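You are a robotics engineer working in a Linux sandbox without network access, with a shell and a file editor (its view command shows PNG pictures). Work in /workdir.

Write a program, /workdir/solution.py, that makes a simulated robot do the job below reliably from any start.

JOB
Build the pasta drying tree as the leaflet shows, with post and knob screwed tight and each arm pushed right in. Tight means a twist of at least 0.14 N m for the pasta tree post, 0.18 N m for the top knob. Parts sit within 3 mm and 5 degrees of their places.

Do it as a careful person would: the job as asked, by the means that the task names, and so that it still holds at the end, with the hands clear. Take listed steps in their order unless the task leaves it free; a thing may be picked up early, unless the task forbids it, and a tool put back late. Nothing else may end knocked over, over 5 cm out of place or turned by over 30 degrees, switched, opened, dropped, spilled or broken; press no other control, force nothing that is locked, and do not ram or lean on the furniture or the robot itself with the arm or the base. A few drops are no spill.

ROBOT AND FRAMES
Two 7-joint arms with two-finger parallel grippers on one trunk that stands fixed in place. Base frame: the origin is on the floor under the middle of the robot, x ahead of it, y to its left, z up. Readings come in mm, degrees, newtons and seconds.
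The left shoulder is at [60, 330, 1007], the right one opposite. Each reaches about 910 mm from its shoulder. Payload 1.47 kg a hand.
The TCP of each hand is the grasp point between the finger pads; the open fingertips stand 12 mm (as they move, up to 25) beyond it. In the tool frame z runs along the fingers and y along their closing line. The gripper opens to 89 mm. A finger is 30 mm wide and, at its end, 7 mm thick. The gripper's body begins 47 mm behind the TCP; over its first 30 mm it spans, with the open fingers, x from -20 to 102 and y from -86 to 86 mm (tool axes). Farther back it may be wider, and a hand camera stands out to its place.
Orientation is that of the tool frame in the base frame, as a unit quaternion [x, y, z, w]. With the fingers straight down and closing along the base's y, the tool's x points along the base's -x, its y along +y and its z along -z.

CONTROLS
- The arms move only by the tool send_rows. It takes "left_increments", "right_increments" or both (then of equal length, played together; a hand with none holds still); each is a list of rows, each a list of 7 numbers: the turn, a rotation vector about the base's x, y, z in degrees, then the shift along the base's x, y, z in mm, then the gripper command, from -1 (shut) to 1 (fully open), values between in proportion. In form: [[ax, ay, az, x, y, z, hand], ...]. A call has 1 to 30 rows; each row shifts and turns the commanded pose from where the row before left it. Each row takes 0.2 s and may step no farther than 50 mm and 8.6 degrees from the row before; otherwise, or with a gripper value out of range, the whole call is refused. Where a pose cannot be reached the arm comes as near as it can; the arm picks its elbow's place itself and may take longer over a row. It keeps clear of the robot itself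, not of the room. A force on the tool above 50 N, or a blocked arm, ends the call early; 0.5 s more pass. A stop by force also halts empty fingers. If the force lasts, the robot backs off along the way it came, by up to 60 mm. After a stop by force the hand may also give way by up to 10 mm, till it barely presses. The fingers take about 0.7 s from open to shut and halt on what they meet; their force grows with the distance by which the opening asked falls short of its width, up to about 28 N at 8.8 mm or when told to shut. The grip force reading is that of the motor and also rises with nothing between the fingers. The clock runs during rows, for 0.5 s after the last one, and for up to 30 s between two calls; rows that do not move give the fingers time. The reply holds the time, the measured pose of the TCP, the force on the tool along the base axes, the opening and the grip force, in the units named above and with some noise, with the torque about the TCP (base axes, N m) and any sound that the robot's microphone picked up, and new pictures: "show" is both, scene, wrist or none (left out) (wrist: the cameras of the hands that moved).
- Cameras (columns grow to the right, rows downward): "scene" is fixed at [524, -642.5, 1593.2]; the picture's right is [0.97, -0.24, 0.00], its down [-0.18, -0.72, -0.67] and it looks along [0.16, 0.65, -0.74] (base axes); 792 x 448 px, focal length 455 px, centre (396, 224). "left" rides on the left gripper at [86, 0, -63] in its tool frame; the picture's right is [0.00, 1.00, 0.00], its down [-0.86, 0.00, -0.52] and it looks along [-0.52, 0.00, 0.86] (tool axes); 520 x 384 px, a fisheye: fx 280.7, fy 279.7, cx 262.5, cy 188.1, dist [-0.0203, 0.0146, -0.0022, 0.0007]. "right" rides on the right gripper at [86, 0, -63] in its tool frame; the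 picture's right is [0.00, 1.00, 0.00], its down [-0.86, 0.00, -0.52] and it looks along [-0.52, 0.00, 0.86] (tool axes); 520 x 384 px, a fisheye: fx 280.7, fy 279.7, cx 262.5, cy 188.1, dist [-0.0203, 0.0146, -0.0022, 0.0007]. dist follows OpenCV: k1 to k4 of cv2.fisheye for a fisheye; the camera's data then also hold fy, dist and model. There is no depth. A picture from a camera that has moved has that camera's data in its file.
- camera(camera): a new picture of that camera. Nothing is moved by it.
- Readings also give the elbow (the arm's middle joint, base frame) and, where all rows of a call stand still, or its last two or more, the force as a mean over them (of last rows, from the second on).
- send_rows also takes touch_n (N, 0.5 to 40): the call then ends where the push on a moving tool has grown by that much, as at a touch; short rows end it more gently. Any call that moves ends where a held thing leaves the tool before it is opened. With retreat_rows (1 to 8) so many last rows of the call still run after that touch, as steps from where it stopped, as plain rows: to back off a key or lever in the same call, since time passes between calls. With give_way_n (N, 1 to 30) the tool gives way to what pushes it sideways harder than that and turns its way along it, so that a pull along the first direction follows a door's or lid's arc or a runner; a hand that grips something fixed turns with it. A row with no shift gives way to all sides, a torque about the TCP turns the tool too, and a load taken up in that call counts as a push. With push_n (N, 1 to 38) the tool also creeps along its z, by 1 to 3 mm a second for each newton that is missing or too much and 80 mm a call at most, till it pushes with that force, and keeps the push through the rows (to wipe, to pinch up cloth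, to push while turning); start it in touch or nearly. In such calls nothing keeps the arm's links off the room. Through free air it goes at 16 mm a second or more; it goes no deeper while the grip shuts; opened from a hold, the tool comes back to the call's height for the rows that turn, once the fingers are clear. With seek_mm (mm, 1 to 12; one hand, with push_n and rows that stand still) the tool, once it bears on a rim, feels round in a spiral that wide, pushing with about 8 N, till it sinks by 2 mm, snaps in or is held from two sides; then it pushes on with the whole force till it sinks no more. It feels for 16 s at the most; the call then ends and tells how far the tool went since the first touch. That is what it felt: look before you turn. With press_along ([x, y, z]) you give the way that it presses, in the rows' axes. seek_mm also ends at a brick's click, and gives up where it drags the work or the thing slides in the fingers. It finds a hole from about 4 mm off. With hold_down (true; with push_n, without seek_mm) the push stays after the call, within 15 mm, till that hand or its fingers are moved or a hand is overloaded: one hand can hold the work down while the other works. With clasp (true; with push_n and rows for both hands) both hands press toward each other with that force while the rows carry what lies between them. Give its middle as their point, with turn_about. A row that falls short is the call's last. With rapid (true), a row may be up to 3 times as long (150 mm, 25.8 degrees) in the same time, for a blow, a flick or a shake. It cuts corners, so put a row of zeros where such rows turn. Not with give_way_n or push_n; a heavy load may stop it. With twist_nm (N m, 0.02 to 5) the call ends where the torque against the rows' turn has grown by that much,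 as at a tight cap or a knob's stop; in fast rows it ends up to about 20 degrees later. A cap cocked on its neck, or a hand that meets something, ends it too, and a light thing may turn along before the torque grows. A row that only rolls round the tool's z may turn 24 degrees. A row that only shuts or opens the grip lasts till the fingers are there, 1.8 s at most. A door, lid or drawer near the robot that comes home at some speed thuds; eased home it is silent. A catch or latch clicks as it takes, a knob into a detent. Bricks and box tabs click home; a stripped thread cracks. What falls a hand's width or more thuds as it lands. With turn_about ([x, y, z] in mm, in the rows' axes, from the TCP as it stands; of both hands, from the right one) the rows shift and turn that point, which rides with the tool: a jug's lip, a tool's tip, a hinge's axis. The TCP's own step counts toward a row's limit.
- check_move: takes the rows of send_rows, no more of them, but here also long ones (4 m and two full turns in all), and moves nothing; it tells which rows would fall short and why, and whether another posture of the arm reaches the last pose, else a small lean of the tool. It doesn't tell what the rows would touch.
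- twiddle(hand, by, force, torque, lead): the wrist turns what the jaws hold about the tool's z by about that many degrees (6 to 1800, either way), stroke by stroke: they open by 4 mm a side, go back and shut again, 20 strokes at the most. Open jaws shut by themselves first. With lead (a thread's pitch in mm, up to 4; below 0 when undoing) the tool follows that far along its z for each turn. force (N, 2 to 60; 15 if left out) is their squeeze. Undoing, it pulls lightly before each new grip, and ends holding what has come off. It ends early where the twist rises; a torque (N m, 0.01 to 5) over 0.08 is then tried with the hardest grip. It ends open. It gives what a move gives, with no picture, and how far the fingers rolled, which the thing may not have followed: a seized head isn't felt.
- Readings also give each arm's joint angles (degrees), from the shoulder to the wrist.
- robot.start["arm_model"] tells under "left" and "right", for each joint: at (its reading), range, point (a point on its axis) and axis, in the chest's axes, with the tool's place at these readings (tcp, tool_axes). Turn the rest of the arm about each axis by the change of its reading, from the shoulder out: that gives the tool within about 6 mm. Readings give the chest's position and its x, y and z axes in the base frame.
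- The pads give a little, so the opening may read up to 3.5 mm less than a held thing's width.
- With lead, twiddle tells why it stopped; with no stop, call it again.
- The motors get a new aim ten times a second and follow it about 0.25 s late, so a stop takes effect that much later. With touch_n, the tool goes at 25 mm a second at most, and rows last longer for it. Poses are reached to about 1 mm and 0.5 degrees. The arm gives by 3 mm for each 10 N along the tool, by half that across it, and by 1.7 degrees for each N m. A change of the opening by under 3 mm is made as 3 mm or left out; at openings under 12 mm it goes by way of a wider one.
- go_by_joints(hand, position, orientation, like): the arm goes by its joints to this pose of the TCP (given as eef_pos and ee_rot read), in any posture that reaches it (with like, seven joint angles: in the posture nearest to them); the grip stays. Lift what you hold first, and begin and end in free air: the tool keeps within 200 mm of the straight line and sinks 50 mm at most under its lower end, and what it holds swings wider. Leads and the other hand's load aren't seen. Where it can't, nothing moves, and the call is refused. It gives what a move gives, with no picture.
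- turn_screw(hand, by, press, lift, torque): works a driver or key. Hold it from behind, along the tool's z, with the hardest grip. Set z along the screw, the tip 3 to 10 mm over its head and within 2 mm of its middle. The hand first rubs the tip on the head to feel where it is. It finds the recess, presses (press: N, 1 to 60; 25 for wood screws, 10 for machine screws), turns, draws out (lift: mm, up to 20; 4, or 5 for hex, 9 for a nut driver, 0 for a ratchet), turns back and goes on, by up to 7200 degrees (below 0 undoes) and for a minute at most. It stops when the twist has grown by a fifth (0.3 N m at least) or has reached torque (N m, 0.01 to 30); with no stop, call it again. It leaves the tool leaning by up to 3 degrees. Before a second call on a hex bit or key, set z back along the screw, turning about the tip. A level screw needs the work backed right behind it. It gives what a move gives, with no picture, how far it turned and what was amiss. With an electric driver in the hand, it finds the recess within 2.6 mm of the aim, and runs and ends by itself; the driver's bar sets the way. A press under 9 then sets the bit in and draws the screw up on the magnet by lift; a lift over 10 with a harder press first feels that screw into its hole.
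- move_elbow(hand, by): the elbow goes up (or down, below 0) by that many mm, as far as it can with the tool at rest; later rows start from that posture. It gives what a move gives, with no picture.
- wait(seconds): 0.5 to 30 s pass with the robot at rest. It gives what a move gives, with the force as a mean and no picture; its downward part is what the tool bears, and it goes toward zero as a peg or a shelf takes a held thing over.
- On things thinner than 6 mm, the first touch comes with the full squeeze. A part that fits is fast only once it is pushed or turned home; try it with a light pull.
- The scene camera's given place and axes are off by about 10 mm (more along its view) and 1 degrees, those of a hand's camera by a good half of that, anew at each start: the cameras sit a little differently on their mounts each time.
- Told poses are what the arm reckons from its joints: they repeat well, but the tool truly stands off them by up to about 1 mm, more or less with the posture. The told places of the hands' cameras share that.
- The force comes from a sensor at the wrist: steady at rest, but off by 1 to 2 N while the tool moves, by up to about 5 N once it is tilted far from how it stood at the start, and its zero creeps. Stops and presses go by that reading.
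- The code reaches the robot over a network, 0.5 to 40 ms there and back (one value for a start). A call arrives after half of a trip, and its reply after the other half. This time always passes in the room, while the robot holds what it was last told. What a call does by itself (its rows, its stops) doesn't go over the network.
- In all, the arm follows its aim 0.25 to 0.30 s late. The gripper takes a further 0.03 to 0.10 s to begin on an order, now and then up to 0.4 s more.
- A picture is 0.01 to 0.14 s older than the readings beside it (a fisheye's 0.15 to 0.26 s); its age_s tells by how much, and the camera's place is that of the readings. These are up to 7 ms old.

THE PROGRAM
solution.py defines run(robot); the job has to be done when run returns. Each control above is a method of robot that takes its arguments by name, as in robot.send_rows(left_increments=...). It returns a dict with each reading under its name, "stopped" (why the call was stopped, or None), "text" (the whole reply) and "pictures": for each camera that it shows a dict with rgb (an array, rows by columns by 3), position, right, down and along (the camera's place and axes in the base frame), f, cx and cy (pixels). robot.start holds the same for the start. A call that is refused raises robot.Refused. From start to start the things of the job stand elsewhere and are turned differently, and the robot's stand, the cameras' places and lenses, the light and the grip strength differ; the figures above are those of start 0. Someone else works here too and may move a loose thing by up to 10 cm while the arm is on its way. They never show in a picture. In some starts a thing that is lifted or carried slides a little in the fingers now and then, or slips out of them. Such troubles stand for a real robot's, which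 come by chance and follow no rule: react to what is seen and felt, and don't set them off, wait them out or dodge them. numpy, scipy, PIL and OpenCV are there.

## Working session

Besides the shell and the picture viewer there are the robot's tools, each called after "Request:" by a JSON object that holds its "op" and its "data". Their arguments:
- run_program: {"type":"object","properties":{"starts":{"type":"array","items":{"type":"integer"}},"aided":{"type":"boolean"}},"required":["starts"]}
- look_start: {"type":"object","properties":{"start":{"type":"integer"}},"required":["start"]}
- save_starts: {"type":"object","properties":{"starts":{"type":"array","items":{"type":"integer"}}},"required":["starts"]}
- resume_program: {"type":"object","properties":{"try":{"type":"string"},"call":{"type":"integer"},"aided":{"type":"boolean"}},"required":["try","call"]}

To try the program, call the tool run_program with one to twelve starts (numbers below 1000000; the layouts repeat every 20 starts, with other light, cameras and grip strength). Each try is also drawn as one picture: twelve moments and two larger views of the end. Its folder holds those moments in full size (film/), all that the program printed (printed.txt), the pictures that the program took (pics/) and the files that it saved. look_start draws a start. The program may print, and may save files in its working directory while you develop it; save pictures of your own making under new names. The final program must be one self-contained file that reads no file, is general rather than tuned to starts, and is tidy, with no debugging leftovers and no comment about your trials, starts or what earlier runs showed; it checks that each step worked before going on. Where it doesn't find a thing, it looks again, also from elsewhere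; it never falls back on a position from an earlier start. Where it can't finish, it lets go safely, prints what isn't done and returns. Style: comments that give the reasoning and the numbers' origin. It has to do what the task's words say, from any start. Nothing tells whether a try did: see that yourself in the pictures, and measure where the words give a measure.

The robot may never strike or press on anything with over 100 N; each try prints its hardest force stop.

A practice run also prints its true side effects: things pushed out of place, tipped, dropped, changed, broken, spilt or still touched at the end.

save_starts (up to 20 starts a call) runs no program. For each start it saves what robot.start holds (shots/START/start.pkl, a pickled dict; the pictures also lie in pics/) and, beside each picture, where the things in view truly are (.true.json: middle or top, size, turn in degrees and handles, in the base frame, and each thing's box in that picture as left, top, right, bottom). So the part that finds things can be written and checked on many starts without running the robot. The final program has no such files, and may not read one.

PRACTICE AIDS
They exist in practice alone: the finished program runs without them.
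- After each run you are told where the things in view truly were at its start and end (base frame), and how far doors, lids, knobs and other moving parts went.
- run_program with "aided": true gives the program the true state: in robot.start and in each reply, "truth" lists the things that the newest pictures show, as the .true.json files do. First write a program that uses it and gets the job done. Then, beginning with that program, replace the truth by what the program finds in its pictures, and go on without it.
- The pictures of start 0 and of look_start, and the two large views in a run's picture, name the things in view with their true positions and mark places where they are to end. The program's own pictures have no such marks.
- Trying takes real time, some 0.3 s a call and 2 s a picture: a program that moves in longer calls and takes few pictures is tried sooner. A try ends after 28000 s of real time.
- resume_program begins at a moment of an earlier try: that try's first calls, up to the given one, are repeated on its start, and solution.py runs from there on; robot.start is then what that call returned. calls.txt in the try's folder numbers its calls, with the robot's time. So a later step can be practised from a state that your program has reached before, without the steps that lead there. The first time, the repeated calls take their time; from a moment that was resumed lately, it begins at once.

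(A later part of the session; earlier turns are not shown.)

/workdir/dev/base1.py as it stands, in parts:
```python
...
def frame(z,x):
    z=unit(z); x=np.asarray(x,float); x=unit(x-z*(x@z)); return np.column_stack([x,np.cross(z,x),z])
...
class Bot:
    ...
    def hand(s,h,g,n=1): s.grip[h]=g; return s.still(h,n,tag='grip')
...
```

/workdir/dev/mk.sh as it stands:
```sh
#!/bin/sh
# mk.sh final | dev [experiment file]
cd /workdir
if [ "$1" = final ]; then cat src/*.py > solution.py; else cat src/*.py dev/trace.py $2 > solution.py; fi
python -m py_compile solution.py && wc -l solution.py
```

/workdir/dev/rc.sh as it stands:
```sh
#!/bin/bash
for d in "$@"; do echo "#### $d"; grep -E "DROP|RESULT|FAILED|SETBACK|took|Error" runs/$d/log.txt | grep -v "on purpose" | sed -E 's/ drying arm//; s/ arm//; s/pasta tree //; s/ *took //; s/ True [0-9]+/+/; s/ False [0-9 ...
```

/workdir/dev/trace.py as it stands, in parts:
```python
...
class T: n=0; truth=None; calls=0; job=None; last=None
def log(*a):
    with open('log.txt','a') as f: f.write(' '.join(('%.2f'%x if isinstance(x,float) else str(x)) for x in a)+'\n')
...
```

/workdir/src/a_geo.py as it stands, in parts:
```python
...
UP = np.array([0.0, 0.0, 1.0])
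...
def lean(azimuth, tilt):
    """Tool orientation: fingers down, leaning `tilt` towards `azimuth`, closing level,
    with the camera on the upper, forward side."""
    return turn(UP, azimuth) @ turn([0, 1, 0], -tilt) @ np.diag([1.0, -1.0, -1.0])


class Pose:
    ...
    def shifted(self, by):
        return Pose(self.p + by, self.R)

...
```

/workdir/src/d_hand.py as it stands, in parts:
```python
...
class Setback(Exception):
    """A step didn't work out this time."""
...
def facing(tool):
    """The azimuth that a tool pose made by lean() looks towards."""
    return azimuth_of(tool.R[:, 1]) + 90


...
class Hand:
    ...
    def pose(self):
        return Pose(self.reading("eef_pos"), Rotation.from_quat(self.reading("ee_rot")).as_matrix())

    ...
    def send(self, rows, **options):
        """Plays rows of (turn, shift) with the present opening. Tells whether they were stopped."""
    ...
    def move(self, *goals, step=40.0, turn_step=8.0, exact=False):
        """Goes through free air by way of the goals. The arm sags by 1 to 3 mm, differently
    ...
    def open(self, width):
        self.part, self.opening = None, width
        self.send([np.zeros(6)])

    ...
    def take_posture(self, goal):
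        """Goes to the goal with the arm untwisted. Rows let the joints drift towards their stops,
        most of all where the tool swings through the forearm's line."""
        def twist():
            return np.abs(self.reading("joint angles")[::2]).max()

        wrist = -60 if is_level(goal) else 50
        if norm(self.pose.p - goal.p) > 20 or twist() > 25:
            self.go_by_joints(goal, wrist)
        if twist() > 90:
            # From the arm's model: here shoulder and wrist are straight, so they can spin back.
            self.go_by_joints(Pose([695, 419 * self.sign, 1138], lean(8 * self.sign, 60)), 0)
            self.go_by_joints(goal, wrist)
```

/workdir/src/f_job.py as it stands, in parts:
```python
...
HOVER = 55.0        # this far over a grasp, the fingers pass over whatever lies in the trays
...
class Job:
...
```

```bash
cd /workdir && sed -i 's/Pose(\[695, 419 \* self.sign, 1138\], lean(8 \* self.sign, 60))/Pose([713, 422 * self.sign, 1348], lean(8 * self.sign, 80))/' src/d_hand.py && cat > dev/x_rec2.py <<'E'
_take0=Job.take
def _take(s,hand,part,pose,tilt,nb):
    g=_take0(s,hand,part,pose,tilt,nb); a=g and g.is_rescue; log('   took',part.name,'astray' if a else '',bool(hand.part),int(hand.opening))
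    if not hasattr(T,'rng'): T.rng=np.random.default_rng(int(abs(s.tree.frame.p[0]*1000+s.tree.frame.p[1]*77))%100000)
    if hand.part and not a and T.rng.random()<(0.2 if part.length>100 else 0.3):
        h=T.rng.uniform(20,150); g=hand.pose.shifted((h-HOVER)*UP)
        if h>HOVER+15: g=Pose(g.p,hand.pose.R if tilt<45 else lean(facing(g),tilt-(h-70)/4))
        hand.move(g,step=20); hand.part=None; hand.opening=part.width+4
        hand.send([np.r_[T.rng.normal(0,2,3),T.rng.normal(0,3,2),12]]*4); hand.open(0)
        log('DROP',part.name,'h%d'%h); raise Setback('dropped on purpose')
    return g
Job.take=_take
E
dev/mk.sh dev dev/x_rec2.py; cat dev/dall.sh; sed -n 1,200p dev/dry.py | head -80
```

```text
1872 solution.py
#!/bin/sh
cd /workdir
(python dev/dry.py 0 1 2 3 4 5 6 7 8 9 > /tmp/d1 2>&1 & python dev/dry.py 10 11 12 13 14 15 16 17 18 19 > /tmp/d2 2>&1; wait)
cat /tmp/d1 /tmp/d2 | wc -l; cat /tmp/d1 /tmp/d2 | sed 's/  */ /g' | cut -c1-170 | head -${1:-25}
# kinematic dry run of the real Job code: python dev/dry.py starts... [v]
import sys,pickle,json,glob,os
sys.path.insert(0,'/workdir/dev')
from kin import Kin
exec(''.join(open(f).read() for f in sorted(glob.glob('/workdir/src/*.py'))))
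np.set_printoptions(precision=0,suppress=True,linewidth=200)
exec(os.environ.get('SET',''))
KEY={FOOT:'foot',POST:'post',HEX:'six',SQUARE:'square',SPACER:'spacer',KNOB:'knob',LONG:'long',SHORT:'short'}
VERB='v' in sys.argv
def who():
    f=sys._getframe(2)
    while f.f_code.co_name in('send','send_rows','move','shift','feel','swing','worm','open','<genexpr>','play'): f=f.f_back
    return f.f_code.co_name
class Fake:
    class Refused(Exception): pass
    def __init__(s,n):
        st=pickle.load(open(f'/workdir/shots/{n}/start.pkl','rb')); s.K={h:Kin(st,h) for h in(LEFT,RIGHT)}
        s.q={h:np.array(st[h+'_joint angles']) for h in s.K}; s.gap={h:88.8 for h in s.K}; s.start=s.read(); s.job=None; s.stat={}
    def read(s):
        r={'stopped':None}
        for h,k in s.K.items():
            x,R,P,A=k.fk(s.q[h]); r.update({h+'_eef_pos':x,h+'_ee_rot':Rotation.from_matrix(R).as_quat(),h+'_joint angles':s.q[h],h+'_finger_gap':s.gap[h],h+'_torque':[0,0,0],h+'_ft_force':[0,0,0]})
        return r
    def note(s,key,v,w,q):
        if key not in s.stat or v<s.stat[key][0]: s.stat[key]=(v,w,q.copy())
    def go_by_joints(s,hand,position,orientation,like):
        s.q[hand],e=s.K[hand].ik(np.array(position),Rotation.from_quat(orientation).as_matrix(),like); assert e<1; return s.read()
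    def move_elbow(s,hand,by):
        x,R,_,_=s.K[hand].fk(s.q[hand]); q=s.q[hand].copy()
        for _ in range(30): q[2]*=.8; q,e=s.K[hand].ik(x,R,q)
        s.q[hand]=q; return s.read()
    def send_rows(s,turn_about=None,**k):
        h=LEFT if 'left_increments' in k else RIGHT; kin=s.K[h]; q=s.q[h]; x,R,_,_=kin.fk(q); w=who(); hand=getattr(s.job,h)
        rows=np.array(k[h+'_increments']); t=s.job.tree; P=surface([x for x in t.things() if not (w=='push' and norm(x[1].p-hand.pose.p)<30)]) if t else []
        if hand.opening: s.gap[h]=hand.opening
        c=None if turn_about is None else x+turn_about
        for row in rows:
            if not row[:6].any(): continue
            if c is not None: c=c+row[3:6]; x=x+row[3:6]
            q0=q; n=2
            for _ in range(n):
                Q=turn(row[:3],1/n); R=Q@R; x=x+row[3:6]/n if c is None else c+Q@(x-c)
                q,e=kin.ik(x,R,q,it=6,margin=0)
            X,_,PP,A=kin.fk(q); Jm=np.vstack([np.cross(A,X-PP).T,200*A.T]); tool=Pose(x,R)
            s.note('err',-e,w,q); s.note('limit',np.minimum(q-kin.rng[:,0],kin.rng[:,1]-q)[[0,1,2,4,5,6]].min(),w,q); s.note('J4',q[3],w,q)
            s.note('sv',np.linalg.svd(Jm)[1][-1],w,q); s.note('speed',-np.abs(q-q0).max(),w,q)
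            if len(P):
                s.note('hand',clearance(tool,s.gap[h],P) if w not in('lower','stroke','turn_till_stiff','place_tree','grip_stack','push_home','align_hubs') else 99,w,q)
                links=np.vstack([np.linspace(PP[3],PP[4],8),np.linspace(PP[4],PP[6],4)])
                s.note('links',np.linalg.norm(links[:,None]-P[::5],axis=2).min()-55,w,q); s.note('linkz',links[:,2].min()-55-740,w,q)
                if hand.part in(LONG,SHORT) and w not in('push','enter'):
                    rod=(tool*hand.hold)(np.outer(np.linspace(hand.part.low,hand.part.high,25),UP)); s.note('rod',np.linalg.norm(rod[:,None]-P,axis=2).min()-5,w,q)
        s.q[h]=q
        if VERB and rows[:,:6].any(): print('     ',w,h[0],x,q)
        return s.read()
def dry(n,seed=None):
    global find,refit,free_spot
    rob=Fake(n); job=rob.job=Job(rob); tr=json.load(open(f'/workdir/shots/{n}/pics/000_scene.true.json'))['things']; loose={}
    rs=np.random.RandomState(seed or 0)
    for p,k in KEY.items():
        X=[x for x in tr if k in x['name']]
        loose[p]=[lying(at_height(x['centre'],766 if p is POST else 761),x['yaw']+(90 if p is POST else 0)) if p in(POST,LONG,SHORT) else standing(x['centre'],x['yaw']+(90 if p is HEX else 0)) for x in X]
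        if not X: return print(n,'lacks',k)
    loose[FOOT][0].p[2]=740
    if loose[POST][0].axis[0]<0: loose[POST][0]=lying(loose[POST][0].p,azimuth_of(-loose[POST][0].axis))
    find=lambda view,kind,*a: loose[kind]
    refit=lambda view,part,pose:(pose,1)
    gap=(loose[POST][0].p[1]+loose[HEX][0].p[1])/2
    free_spot=lambda *a: vec(max(640,loose[LONG][0].p[0]-80),np.clip(40,gap-35,gap+35),740)
    Hand.look=lambda s:None
    Job.check_hold=lambda *a:None
    def shut_on(s,w): s.opening=0; rob.gap[s.side]=w; s.readings.update(rob.read()); return True
    Hand.shut_on=shut_on
    def take(s,hand,part,pose,*a):
        r=take0(s,hand,part,pose,*a); loose[part].remove(pose); return r
    Job.take=take
    def calibrate(s,hand):
        foot=loose[FOOT][0]; hand.move(Pose([560,120*hand.sign,1060],lean(0,31)))
        for azimuth,tilt,distance,aside in ((-35,50,300,(0,70)),(0,20,260,(-40,0)),(35,45,300,(0,-70)),(0,45,230,(20,0))):
            azimuth+=hand.bearing(foot.p); hand.move(aimed_at(standing(foot.p,azimuth)(vec(*aside,28)),lean(azimuth,tilt),distance))
```

```bash
cd /workdir && sed -n 80,120p dev/dry.py; python dev/dry.py 0 2>&1 | tail -8 | cut -c1-200
```

```text
            azimuth+=hand.bearing(foot.p); hand.move(aimed_at(standing(foot.p,azimuth)(vec(*aside,28)),lean(azimuth,tilt),distance))
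        return foot,None
    Job.calibrate=calibrate; Job.sight_tree=lambda *a,**k:None; Tree.tip_of=lambda *a,n=[0]:(n.append(0),None if len(n)%2==0 else 11)[1]
    Tree.height_of=lambda s,view,part:s.pose_of(part).p[2]; Tree.turn_of=lambda *a:0; Tree.locate=lambda *a,**k:True
    def lower(s,hand,z): hand.shift((z-hand.load[0][1].p[2])*UP,step=10)
    Job.lower=lower
    def push(s,hand,hub,hole):
        way=heading(s.tree.hole_azimuth(hub,hole)); hand.shift(way*(s.tip(hand,hub,hole)-SEAT-2)); hand.worm(way,4,3,1); return True
    Job.push=push
    done=[0]
    def stroke(s,hand,way,sweep):
        stroke0(s,hand,way,sweep); done[0]+=sweep
        if way.width==33 and way.step<2: s.tree.frame=standing(s.tree.frame.p+[2,2,0],s.tree.frame.yaw-4)
        return done[0]>1400
    Job.stroke=stroke
    worst={}
    for name,step,*a in job.steps():
        rob.stat={}; done[0]=0
        if VERB: print('==',name)
        try: job.tried=None; step(*a)
        except Setback as e: print(n,name,'SETBACK',e,rob.q); job.back_off()
        lim=dict(err=-1,limit=12,J4=35,sv=12,speed=-40,hand=8,links=30,linkz=0,rod=6)
        bad=[f'{k} {v:.0f} {w} {q}' for k,(v,w,q) in rob.stat.items() if v<lim[k]]
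        if bad: print(n,name,'|',' | '.join(bad))
take0,stroke0=Job.take,Job.stroke
for n in sys.argv[1:]:
    if n!='v': dry(int(n))
  File "/workdir/dev/dry.py", line 99, in dry
    try: job.tried=None; step(*a)
                         ~~~~^^^^
  File "<string>", line 1648, in add_arm
  File "<string>", line 1616, in insert
  File "<string>", line 1248, in show
  File "<string>", line 379, in fit
AttributeError: 'NoneType' object has no attribute 'contour'
```

```bash
cd /workdir && sed -i 's/    Job.check_hold=lambda \*a:None/    Job.show=Job.check_hold=lambda *a:None/' dev/dry.py && python dev/dry.py 0 2>&1 | tail -8 | cut -c1-200; dev/mk.sh dev dev/x_rec2.py
```

```text
1872 solution.py
```

Request:
{"op": "run_program", "data": {"starts": [12,13,14,15,16,17,18,19,3,4,6,35], "aided": true}}

```text
start 12: the program ran to its end; ended at 1748 s after 1266 calls; force stops 0; side effects: none; picture: runs/042_start12/film.png
truly, at the start (base frame, mm): pasta tree foot middle [711.0, -57.0, 761.0], turned 174.0 degrees; six-sided hub middle [637.0, -271.0, 757.0], turned -89.0 degrees; long drying arm middle [734.0, 380.0, 761.0], turned 1.0 degrees; long drying arm middle [734.0, 345.0, 761.0], turned 1.0 degrees; long drying arm middle [735.0, 310.0, 761.0], turned 1.0 degrees; long drying arm middle [735.0, 275.0, 761.0], turned 1.0 degrees; long drying arm middle [735.0, 240.0, 761.0], turned 1.0 degrees; long drying arm middle [736.0, 205.0, 761.0], turned 1.0 degrees; square hub middle [737.0, -270.0, 757.0], turned -89.0 degrees; short drying arm middle [673.0, -366.0, 761.0], turned 1.0 degrees; short drying arm middle [673.0, -401.0, 761.0], turned 1.0 degrees; short drying arm middle [673.0, -436.0, 761.0], turned 1.0 degrees; short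 drying arm middle [674.0, -471.0, 761.0], turned 1.0 degrees; spacer sleeve middle [832.0, -269.0, 766.0], turned -89.0 degrees; pasta tree post middle [736.0, 158.0, 766.0], turned -89.0 degrees; top knob middle [833.0, -359.0, 761.0], turned -89.0 degrees
truly, at the end (base frame, mm): pasta tree foot middle [659.0, 4.0, 761.0], turned 178.0 degrees; six-sided hub middle [659.0, 4.0, 931.0], turned -121.0 degrees; long drying arm middle [553.0, 7.0, 928.0], turned -2.0 degrees; long drying arm middle [606.0, 96.0, 928.0], turned -60.0 degrees; long drying arm middle [606.0, -89.0, 928.0], turned 61.0 degrees; long drying arm middle [713.0, 95.0, 928.0], turned -121.0 degrees; long drying arm middle [765.0, 4.0, 928.0], turned 0.0 degrees; long drying arm middle [708.0, -90.0, 928.0], turned -62.0 degrees; square hub middle [659.0, 4.0, 1002.0], turned -91.0 degrees; short drying arm middle [661.0, 83.0, 999.0], turned 88.0 degrees; short drying arm middle [738.0, 3.0, 1000.0], turned -1.0 degrees; short drying arm middle [657.0, -74.0, 999.0], turned 88.0 degrees; short drying arm middle [580.0, 6.0, 1000.0], turned -1.0 degrees; spacer sleeve middle [659.0, 4.0, 967.0], turned -67.0 degrees; pasta tree post middle [659.0, 4.0, 898.0], turned -111.0 degrees; top knob middle [659.0, 4.0, 1032.0], turned -66.0 degrees

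start 13: the program ran to its end; ended at 1982 s after 1417 calls; force stops 0; side effects: none; picture: runs/042_start13/film.png
truly, at the start (base frame, mm): pasta tree foot middle [719.0, 98.0, 761.0], turned -170.0 degrees; six-sided hub middle [647.0, -102.0, 757.0], turned -95.0 degrees; long drying arm middle [731.0, 532.0, 761.0], turned -2.0 degrees; long drying arm middle [730.0, 497.0, 761.0], turned -2.0 degrees; long drying arm middle [729.0, 462.0, 761.0], turned -2.0 degrees; long drying arm middle [728.0, 427.0, 761.0], turned -2.0 degrees; long drying arm middle [727.0, 392.0, 761.0], turned -2.0 degrees; long drying arm middle [726.0, 357.0, 761.0], turned -2.0 degrees; square hub middle [746.0, -110.0, 757.0], turned -95.0 degrees; short drying arm middle [674.0, -200.0, 761.0], turned -5.0 degrees; short drying arm middle [671.0, -235.0, 761.0], turned -5.0 degrees; short drying arm middle [668.0, -270.0, 761.0], turned -5.0 degrees; short drying arm middle [665.0, -305.0, 761.0], turned -5.0 degrees; spacer sleeve middle [841.0, -118.0, 766.0], turned -95.0 degrees; pasta tree post middle [724.0, 311.0, 766.0], turned -92.0 degrees; top knob middle [834.0, -207.0, 761.0], turned -95.0 degrees
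truly, at the end (base frame, mm): pasta tree foot middle [657.0, 70.0, 761.0], turned -161.0 degrees; six-sided hub middle [657.0, 70.0, 931.0], turned -60.0 degrees; long drying arm middle [551.0, 72.0, 928.0], turned -1.0 degrees; long drying arm middle [604.0, 162.0, 928.0], turned -60.0 degrees; long drying arm middle [712.0, 161.0, 928.0], turned -121.0 degrees; long drying arm middle [605.0, -22.0, 928.0], turned 61.0 degrees; long drying arm middle [763.0, 68.0, 928.0], turned -2.0 degrees; long drying arm middle [708.0, -22.0, 928.0], turned -61.0 degrees; square hub middle [656.0, 71.0, 1002.0], turned -90.0 degrees; short drying arm middle [735.0, 69.0, 999.0], turned -1.0 degrees; short drying arm middle [659.0, 149.0, 1000.0], turned 87.0 degrees; short drying arm middle [654.0, -8.0, 999.0], turned 88.0 degrees; short drying arm middle [578.0, 71.0, 999.0], turned 0.0 degrees; spacer sleeve middle [657.0, 71.0, 967.0], turned -29.0 degrees; pasta tree post middle [657.0, 70.0, 898.0], turned -65.0 degrees; top knob middle [657.0, 70.0, 1032.0], turned -78.0 degrees

start 14: the program ran to its end; ended at 1805 s after 1287 calls; force stops 0; side effects: none; picture: runs/042_start14/film.png
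truly, at the start (base frame, mm): pasta tree foot middle [679.0, 59.0, 761.0], turned 102.0 degrees; six-sided hub middle [595.0, -165.0, 757.0], turned -90.0 degrees; long drying arm middle [687.0, 488.0, 761.0], turned 1.0 degrees; long drying arm middle [688.0, 453.0, 761.0], turned 1.0 degrees; long drying arm middle [689.0, 418.0, 761.0], turned 1.0 degrees; long drying arm middle [689.0, 383.0, 761.0], turned 1.0 degrees; long drying arm middle [690.0, 348.0, 761.0], turned 1.0 degrees; long drying arm middle [691.0, 313.0, 761.0], turned 1.0 degrees; square hub middle [695.0, -165.0, 757.0], turned -90.0 degrees; short drying arm middle [630.0, -261.0, 761.0], turned 0.0 degrees; short drying arm middle [630.0, -296.0, 761.0], turned 0.0 degrees; short drying arm middle [630.0, -331.0, 761.0], turned 0.0 degrees; short drying arm middle [630.0, -366.0, 761.0], turned 0.0 degrees; spacer sleeve middle [790.0, -165.0, 766.0], turned -90.0 degrees; pasta tree post middle [692.0, 267.0, 766.0], turned -89.0 degrees; top knob middle [790.0, -255.0, 761.0], turned -90.0 degrees
truly, at the end (base frame, mm): pasta tree foot middle [643.0, 35.0, 761.0], turned 102.0 degrees; six-sided hub middle [643.0, 36.0, 931.0], turned -61.0 degrees; long drying arm middle [537.0, 40.0, 928.0], turned -3.0 degrees; long drying arm middle [595.0, 130.0, 928.0], turned -63.0 degrees; long drying arm middle [588.0, -55.0, 928.0], turned 59.0 degrees; long drying arm middle [699.0, 126.0, 928.0], turned -121.0 degrees; long drying arm middle [693.0, -58.0, 928.0], turned -62.0 degrees; long drying arm middle [749.0, 31.0, 928.0], turned -3.0 degrees; square hub middle [643.0, 35.0, 1002.0], turned 179.0 degrees; short drying arm middle [722.0, 35.0, 999.0], turned 1.0 degrees;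 short drying arm middle [646.0, 114.0, 999.0], turned 88.0 degrees; short drying arm middle [641.0, -44.0, 999.0], turned 89.0 degrees; short drying arm middle [564.0, 37.0, 1000.0], turned -1.0 degrees; spacer sleeve middle [643.0, 35.0, 967.0], turned -72.0 degrees; pasta tree post middle [643.0, 35.0, 898.0], turned -35.0 degrees; top knob middle [643.0, 35.0, 1032.0], turned -75.0 degrees

start 15: the program ran to its end; ended at 2400 s after 1714 calls; force stops 0; side effects: none; picture: runs/042_start15/film.png
truly, at the start (base frame, mm): pasta tree foot middle [723.0, 46.0, 761.0], turned -76.0 degrees; six-sided hub middle [583.0, -182.0, 757.0], turned -88.0 degrees; long drying arm middle [679.0, 468.0, 761.0], turned -2.0 degrees; long drying arm middle [678.0, 433.0, 761.0], turned -2.0 degrees; long drying arm middle [677.0, 398.0, 761.0], turned -2.0 degrees; long drying arm middle [675.0, 363.0, 761.0], turned -2.0 degrees; long drying arm middle [674.0, 328.0, 761.0], turned -2.0 degrees; long drying arm middle [673.0, 293.0, 761.0], turned -2.0 degrees; square hub middle [683.0, -178.0, 757.0], turned -88.0 degrees; short drying arm middle [621.0, -276.0, 761.0], turned 2.0 degrees; short drying arm middle [622.0, -311.0, 761.0], turned 2.0 degrees; short drying arm middle [623.0, -346.0, 761.0], turned 2.0 degrees; short drying arm middle [625.0, -381.0, 761.0], turned 2.0 degrees; spacer sleeve middle [778.0, -175.0, 766.0], turned -88.0 degrees; pasta tree post middle [672.0, 247.0, 766.0], turned -92.0 degrees; top knob middle [781.0, -265.0, 761.0], turned -88.0 degrees
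truly, at the end (base frame, mm): pasta tree foot middle [638.0, 38.0, 761.0], turned -64.0 degrees; six-sided hub middle [638.0, 38.0, 931.0], turned -60.0 degrees; long drying arm middle [532.0, 38.0, 927.0], turned 0.0 degrees; long drying arm middle [585.0, 130.0, 928.0], turned -60.0 degrees; long drying arm middle [586.0, -54.0, 928.0], turned 61.0 degrees; long drying arm middle [690.0, 131.0, 928.0], turned -119.0 degrees; long drying arm middle [692.0, -53.0, 927.0], turned -59.0 degrees; long drying arm middle [744.0, 40.0, 927.0], turned 1.0 degrees; square hub middle [638.0, 38.0, 1002.0], turned 180.0 degrees; short drying arm middle [560.0, 39.0, 1000.0], turned 180.0 degrees; short drying arm middle [639.0, 117.0, 999.0], turned 89.0 degrees; short drying arm middle [637.0, -40.0, 1000.0], turned 89.0 degrees; short drying arm middle [717.0, 38.0, 999.0], turned 0.0 degrees; spacer sleeve middle [638.0, 38.0, 967.0], turned -100.0 degrees; pasta tree post middle [638.0, 38.0, 898.0], turned -97.0 degrees; top knob middle [638.0, 38.0, 1032.0], turned -85.0 degrees

start 16: the program ran to its end; ended at 1583 s after 1193 calls; force stops 0; side effects: pasta long on the floor; picture: runs/042_start16/film.png
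truly, at the start (base frame, mm): pasta tree foot middle [720.0, 64.0, 761.0], turned -101.0 degrees; six-sided hub middle [595.0, -165.0, 757.0], turned -90.0 degrees; long drying arm middle [693.0, 474.0, 761.0], turned -2.0 degrees; long drying arm middle [692.0, 439.0, 761.0], turned -2.0 degrees; long drying arm middle [691.0, 404.0, 761.0], turned -2.0 degrees; long drying arm middle [690.0, 369.0, 761.0], turned -2.0 degrees; long drying arm middle [689.0, 334.0, 761.0], turned -2.0 degrees; long drying arm middle [688.0, 299.0, 761.0], turned -2.0 degrees; square hub middle [695.0, -165.0, 757.0], turned -90.0 degrees; short drying arm middle [630.0, -261.0, 761.0], turned 0.0 degrees; short drying arm middle [630.0, -296.0, 761.0], turned 0.0 degrees; short drying arm middle [630.0, -331.0, 761.0], turned 0.0 degrees; short drying arm middle [630.0, -366.0, 761.0], turned 0.0 degrees; spacer sleeve middle [790.0, -165.0, 766.0], turned -90.0 degrees; pasta tree post middle [687.0, 253.0, 766.0], turned -92.0 degrees; top knob middle [790.0, -255.0, 761.0], turned -90.0 degrees
truly, at the end (base frame, mm): pasta tree foot middle [640.0, 41.0, 761.0], turned -90.0 degrees; six-sided hub middle [640.0, 41.0, 931.0], turned -60.0 degrees; long drying arm middle [589.0, -52.0, 928.0], turned 61.0 degrees; long drying arm middle [586.0, 132.0, 928.0], turned -59.0 degrees; long drying arm middle [695.0, 132.0, 929.0], turned -121.0 degrees; long drying arm middle [692.0, -52.0, 928.0], turned -61.0 degrees; long drying arm middle [746.0, 42.0, 928.0], turned 1.0 degrees; short drying arm middle [630.0, -261.0, 761.0], turned 0.0 degrees; short drying arm middle [630.0, -296.0, 761.0], turned 0.0 degrees; short drying arm middle [630.0, -331.0, 761.0], turned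 0.0 degrees; short drying arm middle [630.0, -366.0, 761.0], turned 0.0 degrees; spacer sleeve middle [639.0, 40.0, 967.0], turned -74.0 degrees; pasta tree post middle [640.0, 41.0, 898.0], turned -98.0 degrees; long pasta arms tray middle [690.0, 358.0, 753.0], turned -92.0 degrees; pasta tree parts tray middle [690.0, -255.0, 750.0], turned -90.0 degrees
Gave up: no long arm was found. Not done: long arm 6, short arm 1, short arm 2, short arm 3, short arm 4

start 17: the program ran to its end; ended at 2279 s after 1595 calls; force stops 0; side effects: none; picture: runs/042_start17/film.png
truly, at the start (base frame, mm): pasta tree foot middle [725.0, 115.0, 761.0], turned 79.0 degrees; six-sided hub middle [593.0, -129.0, 757.0], turned -88.0 degrees; long drying arm middle [668.0, 514.0, 761.0], turned 0.0 degrees; long drying arm middle [668.0, 479.0, 761.0], turned 0.0 degrees; long drying arm middle [668.0, 444.0, 761.0], turned 0.0 degrees; long drying arm middle [669.0, 409.0, 761.0], turned 0.0 degrees; long drying arm middle [669.0, 374.0, 761.0], turned 0.0 degrees; long drying arm middle [669.0, 339.0, 761.0], turned 0.0 degrees; square hub middle [693.0, -125.0, 757.0], turned -88.0 degrees; short drying arm middle [632.0, -223.0, 761.0], turned 2.0 degrees; short drying arm middle [633.0, -258.0, 761.0], turned 2.0 degrees; short drying arm middle [634.0, -293.0, 761.0], turned 2.0 degrees; short drying arm middle [635.0, -328.0, 761.0], turned 2.0 degrees; spacer sleeve middle [788.0, -121.0, 766.0], turned -88.0 degrees; pasta tree post middle [669.0, 293.0, 766.0], turned -89.0 degrees; top knob middle [791.0, -211.0, 761.0], turned -88.0 degrees
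truly, at the end (base frame, mm): pasta tree foot middle [642.0, 41.0, 761.0], turned 87.0 degrees; six-sided hub middle [642.0, 42.0, 931.0], turned -1.0 degrees; long drying arm middle [591.0, 135.0, 928.0], turned -61.0 degrees; long drying arm middle [590.0, -51.0, 928.0], turned 61.0 degrees; long drying arm middle [536.0, 44.0, 928.0], turned -1.0 degrees; long drying arm middle [693.0, -51.0, 928.0], turned -62.0 degrees; long drying arm middle [699.0, 131.0, 927.0], turned -123.0 degrees; long drying arm middle [748.0, 40.0, 927.0], turned -1.0 degrees; square hub middle [642.0, 42.0, 1002.0], turned 180.0 degrees; short drying arm middle [720.0, 40.0, 999.0], turned -1.0 degrees; short drying arm middle [644.0, 120.0, 1000.0], turned 88.0 degrees; short drying arm middle [563.0, 42.0, 1000.0], turned 0.0 degrees; short drying arm middle [641.0, -37.0, 999.0], turned 90.0 degrees; spacer sleeve middle [641.0, 42.0, 967.0], turned -74.0 degrees; pasta tree post middle [642.0, 41.0, 898.0], turned -43.0 degrees; top knob middle [642.0, 41.0, 1032.0], turned -76.0 degrees

start 18: the program ran to its end; ended at 1837 s after 1303 calls; force stops 0; side effects: none; picture: runs/042_start18/film.png
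truly, at the start (base frame, mm): pasta tree foot middle [702.0, 62.0, 761.0], turned 17.0 degrees; six-sided hub middle [645.0, -165.0, 757.0], turned -90.0 degrees; long drying arm middle [722.0, 487.0, 761.0], turned 5.0 degrees; long drying arm middle [725.0, 452.0, 761.0], turned 5.0 degrees; long drying arm middle [728.0, 418.0, 761.0], turned 5.0 degrees; long drying arm middle [731.0, 383.0, 761.0], turned 5.0 degrees; long drying arm middle [734.0, 348.0, 761.0], turned 5.0 degrees; long drying arm middle [737.0, 313.0, 761.0], turned 5.0 degrees; square hub middle [745.0, -165.0, 757.0], turned -90.0 degrees; short drying arm middle [680.0, -261.0, 761.0], turned 0.0 degrees; short drying arm middle [680.0, -296.0, 761.0], turned 0.0 degrees; short drying arm middle [680.0, -331.0, 761.0], turned 0.0 degrees; short drying arm middle [680.0, -366.0, 761.0], turned 0.0 degrees; spacer sleeve middle [840.0, -165.0, 766.0], turned -90.0 degrees; pasta tree post middle [741.0, 267.0, 766.0], turned -85.0 degrees; top knob middle [840.0, -255.0, 761.0], turned -90.0 degrees
truly, at the end (base frame, mm): pasta tree foot middle [667.0, 39.0, 761.0], turned 2.0 degrees; six-sided hub middle [667.0, 39.0, 931.0], turned -59.0 degrees; long drying arm middle [613.0, 131.0, 928.0], turned -59.0 degrees; long drying arm middle [561.0, 39.0, 928.0], turned 0.0 degrees; long drying arm middle [617.0, -54.0, 927.0], turned 62.0 degrees; long drying arm middle [719.0, 131.0, 928.0], turned -120.0 degrees; long drying arm middle [720.0, -53.0, 928.0], turned -60.0 degrees; long drying arm middle [773.0, 37.0, 928.0], turned -2.0 degrees; square hub middle [668.0, 39.0, 1002.0], turned -90.0 degrees; short drying arm middle [746.0, 39.0, 999.0], turned -1.0 degrees; short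 drying arm middle [669.0, -39.0, 1000.0], turned 91.0 degrees; short drying arm middle [668.0, 118.0, 999.0], turned 89.0 degrees; short drying arm middle [589.0, 39.0, 999.0], turned 0.0 degrees; spacer sleeve middle [668.0, 39.0, 967.0], turned -73.0 degrees; pasta tree post middle [667.0, 39.0, 898.0], turned -124.0 degrees; top knob middle [667.0, 39.0, 1032.0], turned -70.0 degrees

start 19: the program ran to its end; ended at 2405 s after 1700 calls; force stops 0; side effects: none; picture: runs/042_start19/film.png
truly, at the start (base frame, mm): pasta tree foot middle [724.0, 106.0, 761.0], turned -101.0 degrees; six-sided hub middle [650.0, -128.0, 757.0], turned -92.0 degrees; long drying arm middle [729.0, 528.0, 761.0], turned 0.0 degrees; long drying arm middle [729.0, 493.0, 761.0], turned 0.0 degrees; long drying arm middle [729.0, 458.0, 761.0], turned 0.0 degrees; long drying arm middle [730.0, 423.0, 761.0], turned 0.0 degrees; long drying arm middle [730.0, 388.0, 761.0], turned 0.0 degrees; long drying arm middle [730.0, 353.0, 761.0], turned 0.0 degrees; square hub middle [750.0, -132.0, 757.0], turned -92.0 degrees; short drying arm middle [682.0, -225.0, 761.0], turned -2.0 degrees; short drying arm middle [680.0, -260.0, 761.0], turned -2.0 degrees; short drying arm middle [679.0, -295.0, 761.0], turned -2.0 degrees; short drying arm middle [678.0, -330.0, 761.0], turned -2.0 degrees; spacer sleeve middle [845.0, -135.0, 766.0], turned -92.0 degrees; pasta tree post middle [730.0, 307.0, 766.0], turned -90.0 degrees; top knob middle [842.0, -225.0, 761.0], turned -92.0 degrees
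truly, at the end (base frame, mm): pasta tree foot middle [671.0, 38.0, 761.0], turned -92.0 degrees; six-sided hub middle [671.0, 38.0, 931.0], turned 0.0 degrees; long drying arm middle [565.0, 37.0, 927.0], turned 0.0 degrees; long drying arm middle [618.0, 130.0, 928.0], turned -60.0 degrees; long drying arm middle [620.0, -55.0, 928.0], turned 61.0 degrees; long drying arm middle [723.0, 130.0, 928.0], turned -119.0 degrees; long drying arm middle [726.0, -53.0, 928.0], turned -58.0 degrees; long drying arm middle [777.0, 38.0, 927.0], turned 0.0 degrees; square hub middle [671.0, 38.0, 1002.0], turned -90.0 degrees; short drying arm middle [750.0, 38.0, 999.0], turned 0.0 degrees; short drying arm middle [671.0, 116.0, 999.0], turned 89.0 degrees; short drying arm middle [592.0, 37.0, 999.0], turned 1.0 degrees; short drying arm middle [672.0, -41.0, 999.0], turned 91.0 degrees; spacer sleeve middle [671.0, 38.0, 967.0], turned -77.0 degrees; pasta tree post middle [671.0, 38.0, 898.0], turned -40.0 degrees; top knob middle [671.0, 38.0, 1032.0], turned -80.0 degrees

start 3: the program ran to its end; ended at 2220 s after 1564 calls; force stops 0; side effects: none; picture: runs/042_start3/film.png
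truly, at the start (base frame, mm): pasta tree foot middle [691.0, 39.0, 761.0], turned 16.0 degrees; six-sided hub middle [589.0, -173.0, 757.0], turned -87.0 degrees; long drying arm middle [687.0, 485.0, 761.0], turned -1.0 degrees; long drying arm middle [686.0, 450.0, 761.0], turned -1.0 degrees; long drying arm middle [686.0, 415.0, 761.0], turned -1.0 degrees; long drying arm middle [685.0, 380.0, 761.0], turned -1.0 degrees; long drying arm middle [685.0, 345.0, 761.0], turned -1.0 degrees; long drying arm middle [684.0, 310.0, 761.0], turned -1.0 degrees; square hub middle [689.0, -167.0, 757.0], turned -87.0 degrees; short drying arm middle [630.0, -266.0, 761.0], turned 3.0 degrees; short drying arm middle [632.0, -301.0, 761.0], turned 3.0 degrees; short drying arm middle [634.0, -336.0, 761.0], turned 3.0 degrees; short drying arm middle [636.0, -371.0, 761.0], turned 3.0 degrees; spacer sleeve middle [784.0, -161.0, 766.0], turned -87.0 degrees; pasta tree post middle [683.0, 264.0, 766.0], turned -91.0 degrees; top knob middle [789.0, -251.0, 761.0], turned -87.0 degrees
truly, at the end (base frame, mm): pasta tree foot middle [641.0, 42.0, 761.0], turned 18.0 degrees; six-sided hub middle [641.0, 42.0, 931.0], turned -60.0 degrees; long drying arm middle [535.0, 41.0, 928.0], turned 1.0 degrees; long drying arm middle [588.0, 134.0, 928.0], turned -60.0 degrees; long drying arm middle [589.0, -51.0, 928.0], turned 61.0 degrees; long drying arm middle [696.0, -49.0, 928.0], turned -58.0 degrees; long drying arm middle [694.0, 134.0, 928.0], turned -120.0 degrees; long drying arm middle [747.0, 38.0, 927.0], turned -2.0 degrees; square hub middle [641.0, 42.0, 1002.0], turned -90.0 degrees; short drying arm middle [642.0, -37.0, 999.0], turned 91.0 degrees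; short drying arm middle [562.0, 42.0, 1000.0], turned 0.0 degrees; spacer sleeve middle [641.0, 42.0, 967.0], turned -134.0 degrees; pasta tree post middle [641.0, 42.0, 898.0], turned -106.0 degrees; long pasta arms tray middle [685.0, 370.0, 753.0], turned -91.0 degrees; pasta tree parts tray middle [689.0, -258.0, 750.0], turned -87.0 degrees

start 4: the program ran to its end; ended at 2496 s after 1779 calls; force stops 1, the hardest at 50 N; side effects: none; picture: runs/042_start4/film.png
truly, at the start (base frame, mm): pasta tree foot middle [705.0, 92.0, 761.0], turned -74.0 degrees; six-sided hub middle [592.0, -128.0, 757.0], turned -89.0 degrees; long drying arm middle [680.0, 542.0, 761.0], turned 1.0 degrees; long drying arm middle [680.0, 507.0, 761.0], turned 1.0 degrees; long drying arm middle [681.0, 472.0, 761.0], turned 1.0 degrees; long drying arm middle [681.0, 437.0, 761.0], turned 1.0 degrees; long drying arm middle [682.0, 402.0, 761.0], turned 1.0 degrees; long drying arm middle [683.0, 367.0, 761.0], turned 1.0 degrees; square hub middle [692.0, -127.0, 757.0], turned -89.0 degrees; short drying arm middle [628.0, -224.0, 761.0], turned 1.0 degrees; short drying arm middle [628.0, -259.0, 761.0], turned 1.0 degrees; short drying arm middle [628.0, -294.0, 761.0], turned 1.0 degrees; short drying arm middle [629.0, -329.0, 761.0], turned 1.0 degrees; spacer sleeve middle [787.0, -126.0, 766.0], turned -89.0 degrees; pasta tree post middle [683.0, 321.0, 766.0], turned -89.0 degrees; top knob middle [788.0, -216.0, 761.0], turned -89.0 degrees
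truly, at the end (base frame, mm): pasta tree foot middle [640.0, 42.0, 761.0], turned -81.0 degrees; six-sided hub middle [640.0, 43.0, 931.0], turned -61.0 degrees; long drying arm middle [685.0, 543.0, 761.0], turned 1.0 degrees; long drying arm middle [684.0, 522.0, 761.0], turned 1.0 degrees; long drying arm middle [586.0, -49.0, 928.0], turned 60.0 degrees; long drying arm middle [694.0, 134.0, 928.0], turned -121.0 degrees; long drying arm middle [691.0, -50.0, 928.0], turned -61.0 degrees; long drying arm middle [746.0, 43.0, 928.0], turned 1.0 degrees; square hub middle [640.0, 43.0, 1002.0], turned 178.0 degrees; short drying arm middle [628.0, -228.0, 761.0], turned 0.0 degrees; short drying arm middle [628.0, -263.0, 761.0], turned 0.0 degrees; short drying arm middle [628.0, -298.0, 761.0], turned 0.0 degrees; short drying arm middle [629.0, -333.0, 761.0], turned 0.0 degrees; spacer sleeve middle [640.0, 43.0, 967.0], turned -76.0 degrees; pasta tree post middle [640.0, 42.0, 898.0], turned -80.0 degrees; top knob middle [640.0, 42.0, 1032.0], turned 50.0 degrees
Gave up: the long arm couldn't be picked up. Not done: long arm 5, long arm 6, short arm 1, short arm 2, short arm 3, short arm 4

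start 6: the program ran to its end; ended at 2064 s after 1486 calls; force stops 0; side effects: none; picture: runs/042_start6/film.png
truly, at the start (base frame, mm): pasta tree foot middle [733.0, -90.0, 761.0], turned -91.0 degrees; six-sided hub middle [652.0, -266.0, 757.0], turned -90.0 degrees; long drying arm middle [735.0, 389.0, 761.0], turned 2.0 degrees; long drying arm middle [736.0, 354.0, 761.0], turned 2.0 degrees; long drying arm middle [737.0, 319.0, 761.0], turned 2.0 degrees; long drying arm middle [739.0, 284.0, 761.0], turned 2.0 degrees; long drying arm middle [740.0, 249.0, 761.0], turned 2.0 degrees; long drying arm middle [741.0, 214.0, 761.0], turned 2.0 degrees; square hub middle [752.0, -265.0, 757.0], turned -90.0 degrees; short drying arm middle [687.0, -361.0, 761.0], turned 0.0 degrees; short drying arm middle [687.0, -396.0, 761.0], turned 0.0 degrees; short drying arm middle [687.0, -431.0, 761.0], turned 0.0 degrees; short drying arm middle [687.0, -466.0, 761.0], turned 0.0 degrees; spacer sleeve middle [847.0, -265.0, 766.0], turned -90.0 degrees; pasta tree post middle [742.0, 168.0, 766.0], turned -88.0 degrees; top knob middle [847.0, -355.0, 761.0], turned -90.0 degrees
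truly, at the end (base frame, mm): pasta tree foot middle [668.0, 13.0, 761.0], turned -85.0 degrees; six-sided hub middle [668.0, 13.0, 931.0], turned -64.0 degrees; long drying arm middle [562.0, 18.0, 928.0], turned -3.0 degrees; long drying arm middle [619.0, 107.0, 928.0], turned -62.0 degrees; long drying arm middle [608.0, -74.0, 928.0], turned 55.0 degrees; long drying arm middle [727.0, 101.0, 928.0], turned -124.0 degrees; long drying arm middle [774.0, 4.0, 928.0], turned -5.0 degrees; long drying arm middle [716.0, -82.0, 928.0], turned -64.0 degrees; square hub middle [668.0, 13.0, 1002.0], turned 176.0 degrees; short drying arm middle [747.0, 7.0, 999.0], turned -5.0 degrees; short drying arm middle [676.0, 92.0, 999.0], turned 84.0 degrees; short drying arm middle [663.0, -65.0, 999.0], turned 86.0 degrees; short drying arm middle [590.0, 18.0, 1000.0], turned -4.0 degrees; spacer sleeve middle [668.0, 13.0, 967.0], turned -70.0 degrees; pasta tree post middle [668.0, 13.0, 898.0], turned -110.0 degrees; top knob middle [668.0, 13.0, 1032.0], turned -71.0 degrees

start 35: the program ran to its end; ended at 1806 s after 1285 calls; force stops 0; side effects: none; picture: runs/042_start35/film.png
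truly, at the start (base frame, mm): pasta tree foot middle [723.0, 46.0, 761.0], turned -76.0 degrees; six-sided hub middle [583.0, -182.0, 757.0], turned -88.0 degrees; long drying arm middle [679.0, 468.0, 761.0], turned -2.0 degrees; long drying arm middle [678.0, 433.0, 761.0], turned -2.0 degrees; long drying arm middle [677.0, 398.0, 761.0], turned -2.0 degrees; long drying arm middle [675.0, 363.0, 761.0], turned -2.0 degrees; long drying arm middle [674.0, 328.0, 761.0], turned -2.0 degrees; long drying arm middle [673.0, 293.0, 761.0], turned -2.0 degrees; square hub middle [683.0, -178.0, 757.0], turned -88.0 degrees; short drying arm middle [621.0, -276.0, 761.0], turned 2.0 degrees; short drying arm middle [622.0, -311.0, 761.0], turned 2.0 degrees; short drying arm middle [623.0, -346.0, 761.0], turned 2.0 degrees; short drying arm middle [625.0, -381.0, 761.0], turned 2.0 degrees; spacer sleeve middle [778.0, -175.0, 766.0], turned -88.0 degrees; pasta tree post middle [672.0, 247.0, 766.0], turned -92.0 degrees; top knob middle [781.0, -265.0, 761.0], turned -88.0 degrees
truly, at the end (base frame, mm): pasta tree foot middle [639.0, 36.0, 761.0], turned -63.0 degrees; six-sided hub middle [639.0, 36.0, 931.0], turned -60.0 degrees; long drying arm middle [583.0, 126.0, 928.0], turned -58.0 degrees; long drying arm middle [533.0, 37.0, 928.0], turned -1.0 degrees; long drying arm middle [588.0, -57.0, 928.0], turned 61.0 degrees; long drying arm middle [692.0, 129.0, 928.0], turned -119.0 degrees; long drying arm middle [692.0, -57.0, 927.0], turned -61.0 degrees; long drying arm middle [746.0, 36.0, 927.0], turned 0.0 degrees; square hub middle [639.0, 36.0, 1002.0], turned -90.0 degrees; short drying arm middle [718.0, 37.0, 999.0], turned 1.0 degrees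; short drying arm middle [641.0, 115.0, 999.0], turned 89.0 degrees; short drying arm middle [639.0, -42.0, 999.0], turned 90.0 degrees; short drying arm middle [561.0, 36.0, 999.0], turned 0.0 degrees; spacer sleeve middle [640.0, 36.0, 967.0], turned -68.0 degrees; pasta tree post middle [639.0, 36.0, 898.0], turned -97.0 degrees; top knob middle [639.0, 36.0, 1032.0], turned -72.0 degrees
```

```bash
cd /workdir; sed -i 's/| uniq -c/| grep -v "^ *\\(post\\|six-sided hub\\|spacer\\|square hub\\|knob\\|long\\|short\\) +$" | uniq -c/' dev/rc.sh; dev/rc.sh 042_start{12,13,14,15,16,17,18,19,3,4,6,35} | paste - - | cut -c1-900; grep TRUE runs/042_start3/log.txt | tail -1
```

```text
#### 042_start12	 DROP six-sided hub h29 | DROP long h37 | DROP short h78 |
#### 042_start13	 DROP post h49 | DROP spacer h28 | spacerA+ | spacer - | DROP long h25 | DROP long h50 | DROP long h20 |
#### 042_start14	 DROP post h126 | DROP square hub h70 | DROP long h92 | DROP short h67 |
#### 042_start15	 DROP spacer h64 | DROP square hub h91 | DROP knob h108 | DROP short h98 | DROP short h124 | shortA- | short - x3 | shortA- x4 | short - | !short couldn't be picked up | shortA- | short - | shortA- x6 | !short couldn't be picked up | shortA- x2 | short - | shortA- x5 | !short couldn't be picked up | shortA- | shortA+ |
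#### 042_start16	 DROP square hub h125 | !long has slid in the fingers | DROP long h148 | SETBACK no long was found x6 |
#### 042_start17	 DROP post h58 | DROP six-sided hub h144 | !right hand fell short of its aim x3 | DROP six-sided hub h101 | DROP six-sided hub h46 | DROP square hub h75 | DROP long h105 | !long has slid in the fingers x2 | shortA+ x3 | !short has slid in the fingers | shortA+ |
#### 042_start18	 DROP long h51 | DROP short h36 | DROP short h39 |
#### 042_start19	 DROP post h101 | DROP six-sided hub h35 | DROP six-sided hub h83 | !spacer has slid in the fingers | longA+ x5 | DROP long h52 | DROP long h25 | DROP long h114 | SETBACK a short didn't go in | DROP short h25 |
#### 042_start3	 DROP spacer h131 | spacerA+ | DROP spacer h25 | spacerA+ | DROP spacer h132 | spacerA+ | DROP knob h91 | knobA+ x2 | DROP long h59 | !short slipped out of the fingers | short - |
#### 042_start4	 DROP post h33 | DROP post h53 | DROP square hub h33 | square hub - | DROP square hub h119 | square hub - x2 | DROP knob h44 | knobA+ x2 | !right hand fell short of its aim x2 | DROP knob h76 | DROP long h121 | DROP long h113 | long - x3 | longA- x5 | !long couldn't be picked up | longA- x7 | long - | !long couldn't be picked up | longA- x2 | long - | longA- x4 | long - | !long couldn't be picked up | longA- | long - | longA- | long - | longA- x4 | !long couldn't be picked up | long - | longA- x7 | !long couldn't be picked up |
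#### 042_start6	 DROP square hub h35 | DROP long h97 | DROP long h102 | DROP long h47 |
#### 042_start35	 DROP long h79 | DROP long h121 | DROP short h74 | DROP short h86 |
   TRUE foot [641  42 761] y18 t0; six- [641  42 931] y-60 t0; L r106.0 z928 y1; L r106.2 z928 y-60; L r106.6 z928 y61; L r106.3 z928 y-58; L r106.2 z928 y-120; L r106.1 z927 y-2; squa [ 641   42 1002] y-90 t0; S r78.0 z999 y-2; S r79.0 z999 y91; S r78.0 z999 y89; S r79.0 z1000 y0; spac [641  42 967] y-134 t0; post [641  42 898] y-106 t0; top  [ 641   42 1032] y73 t0;
```

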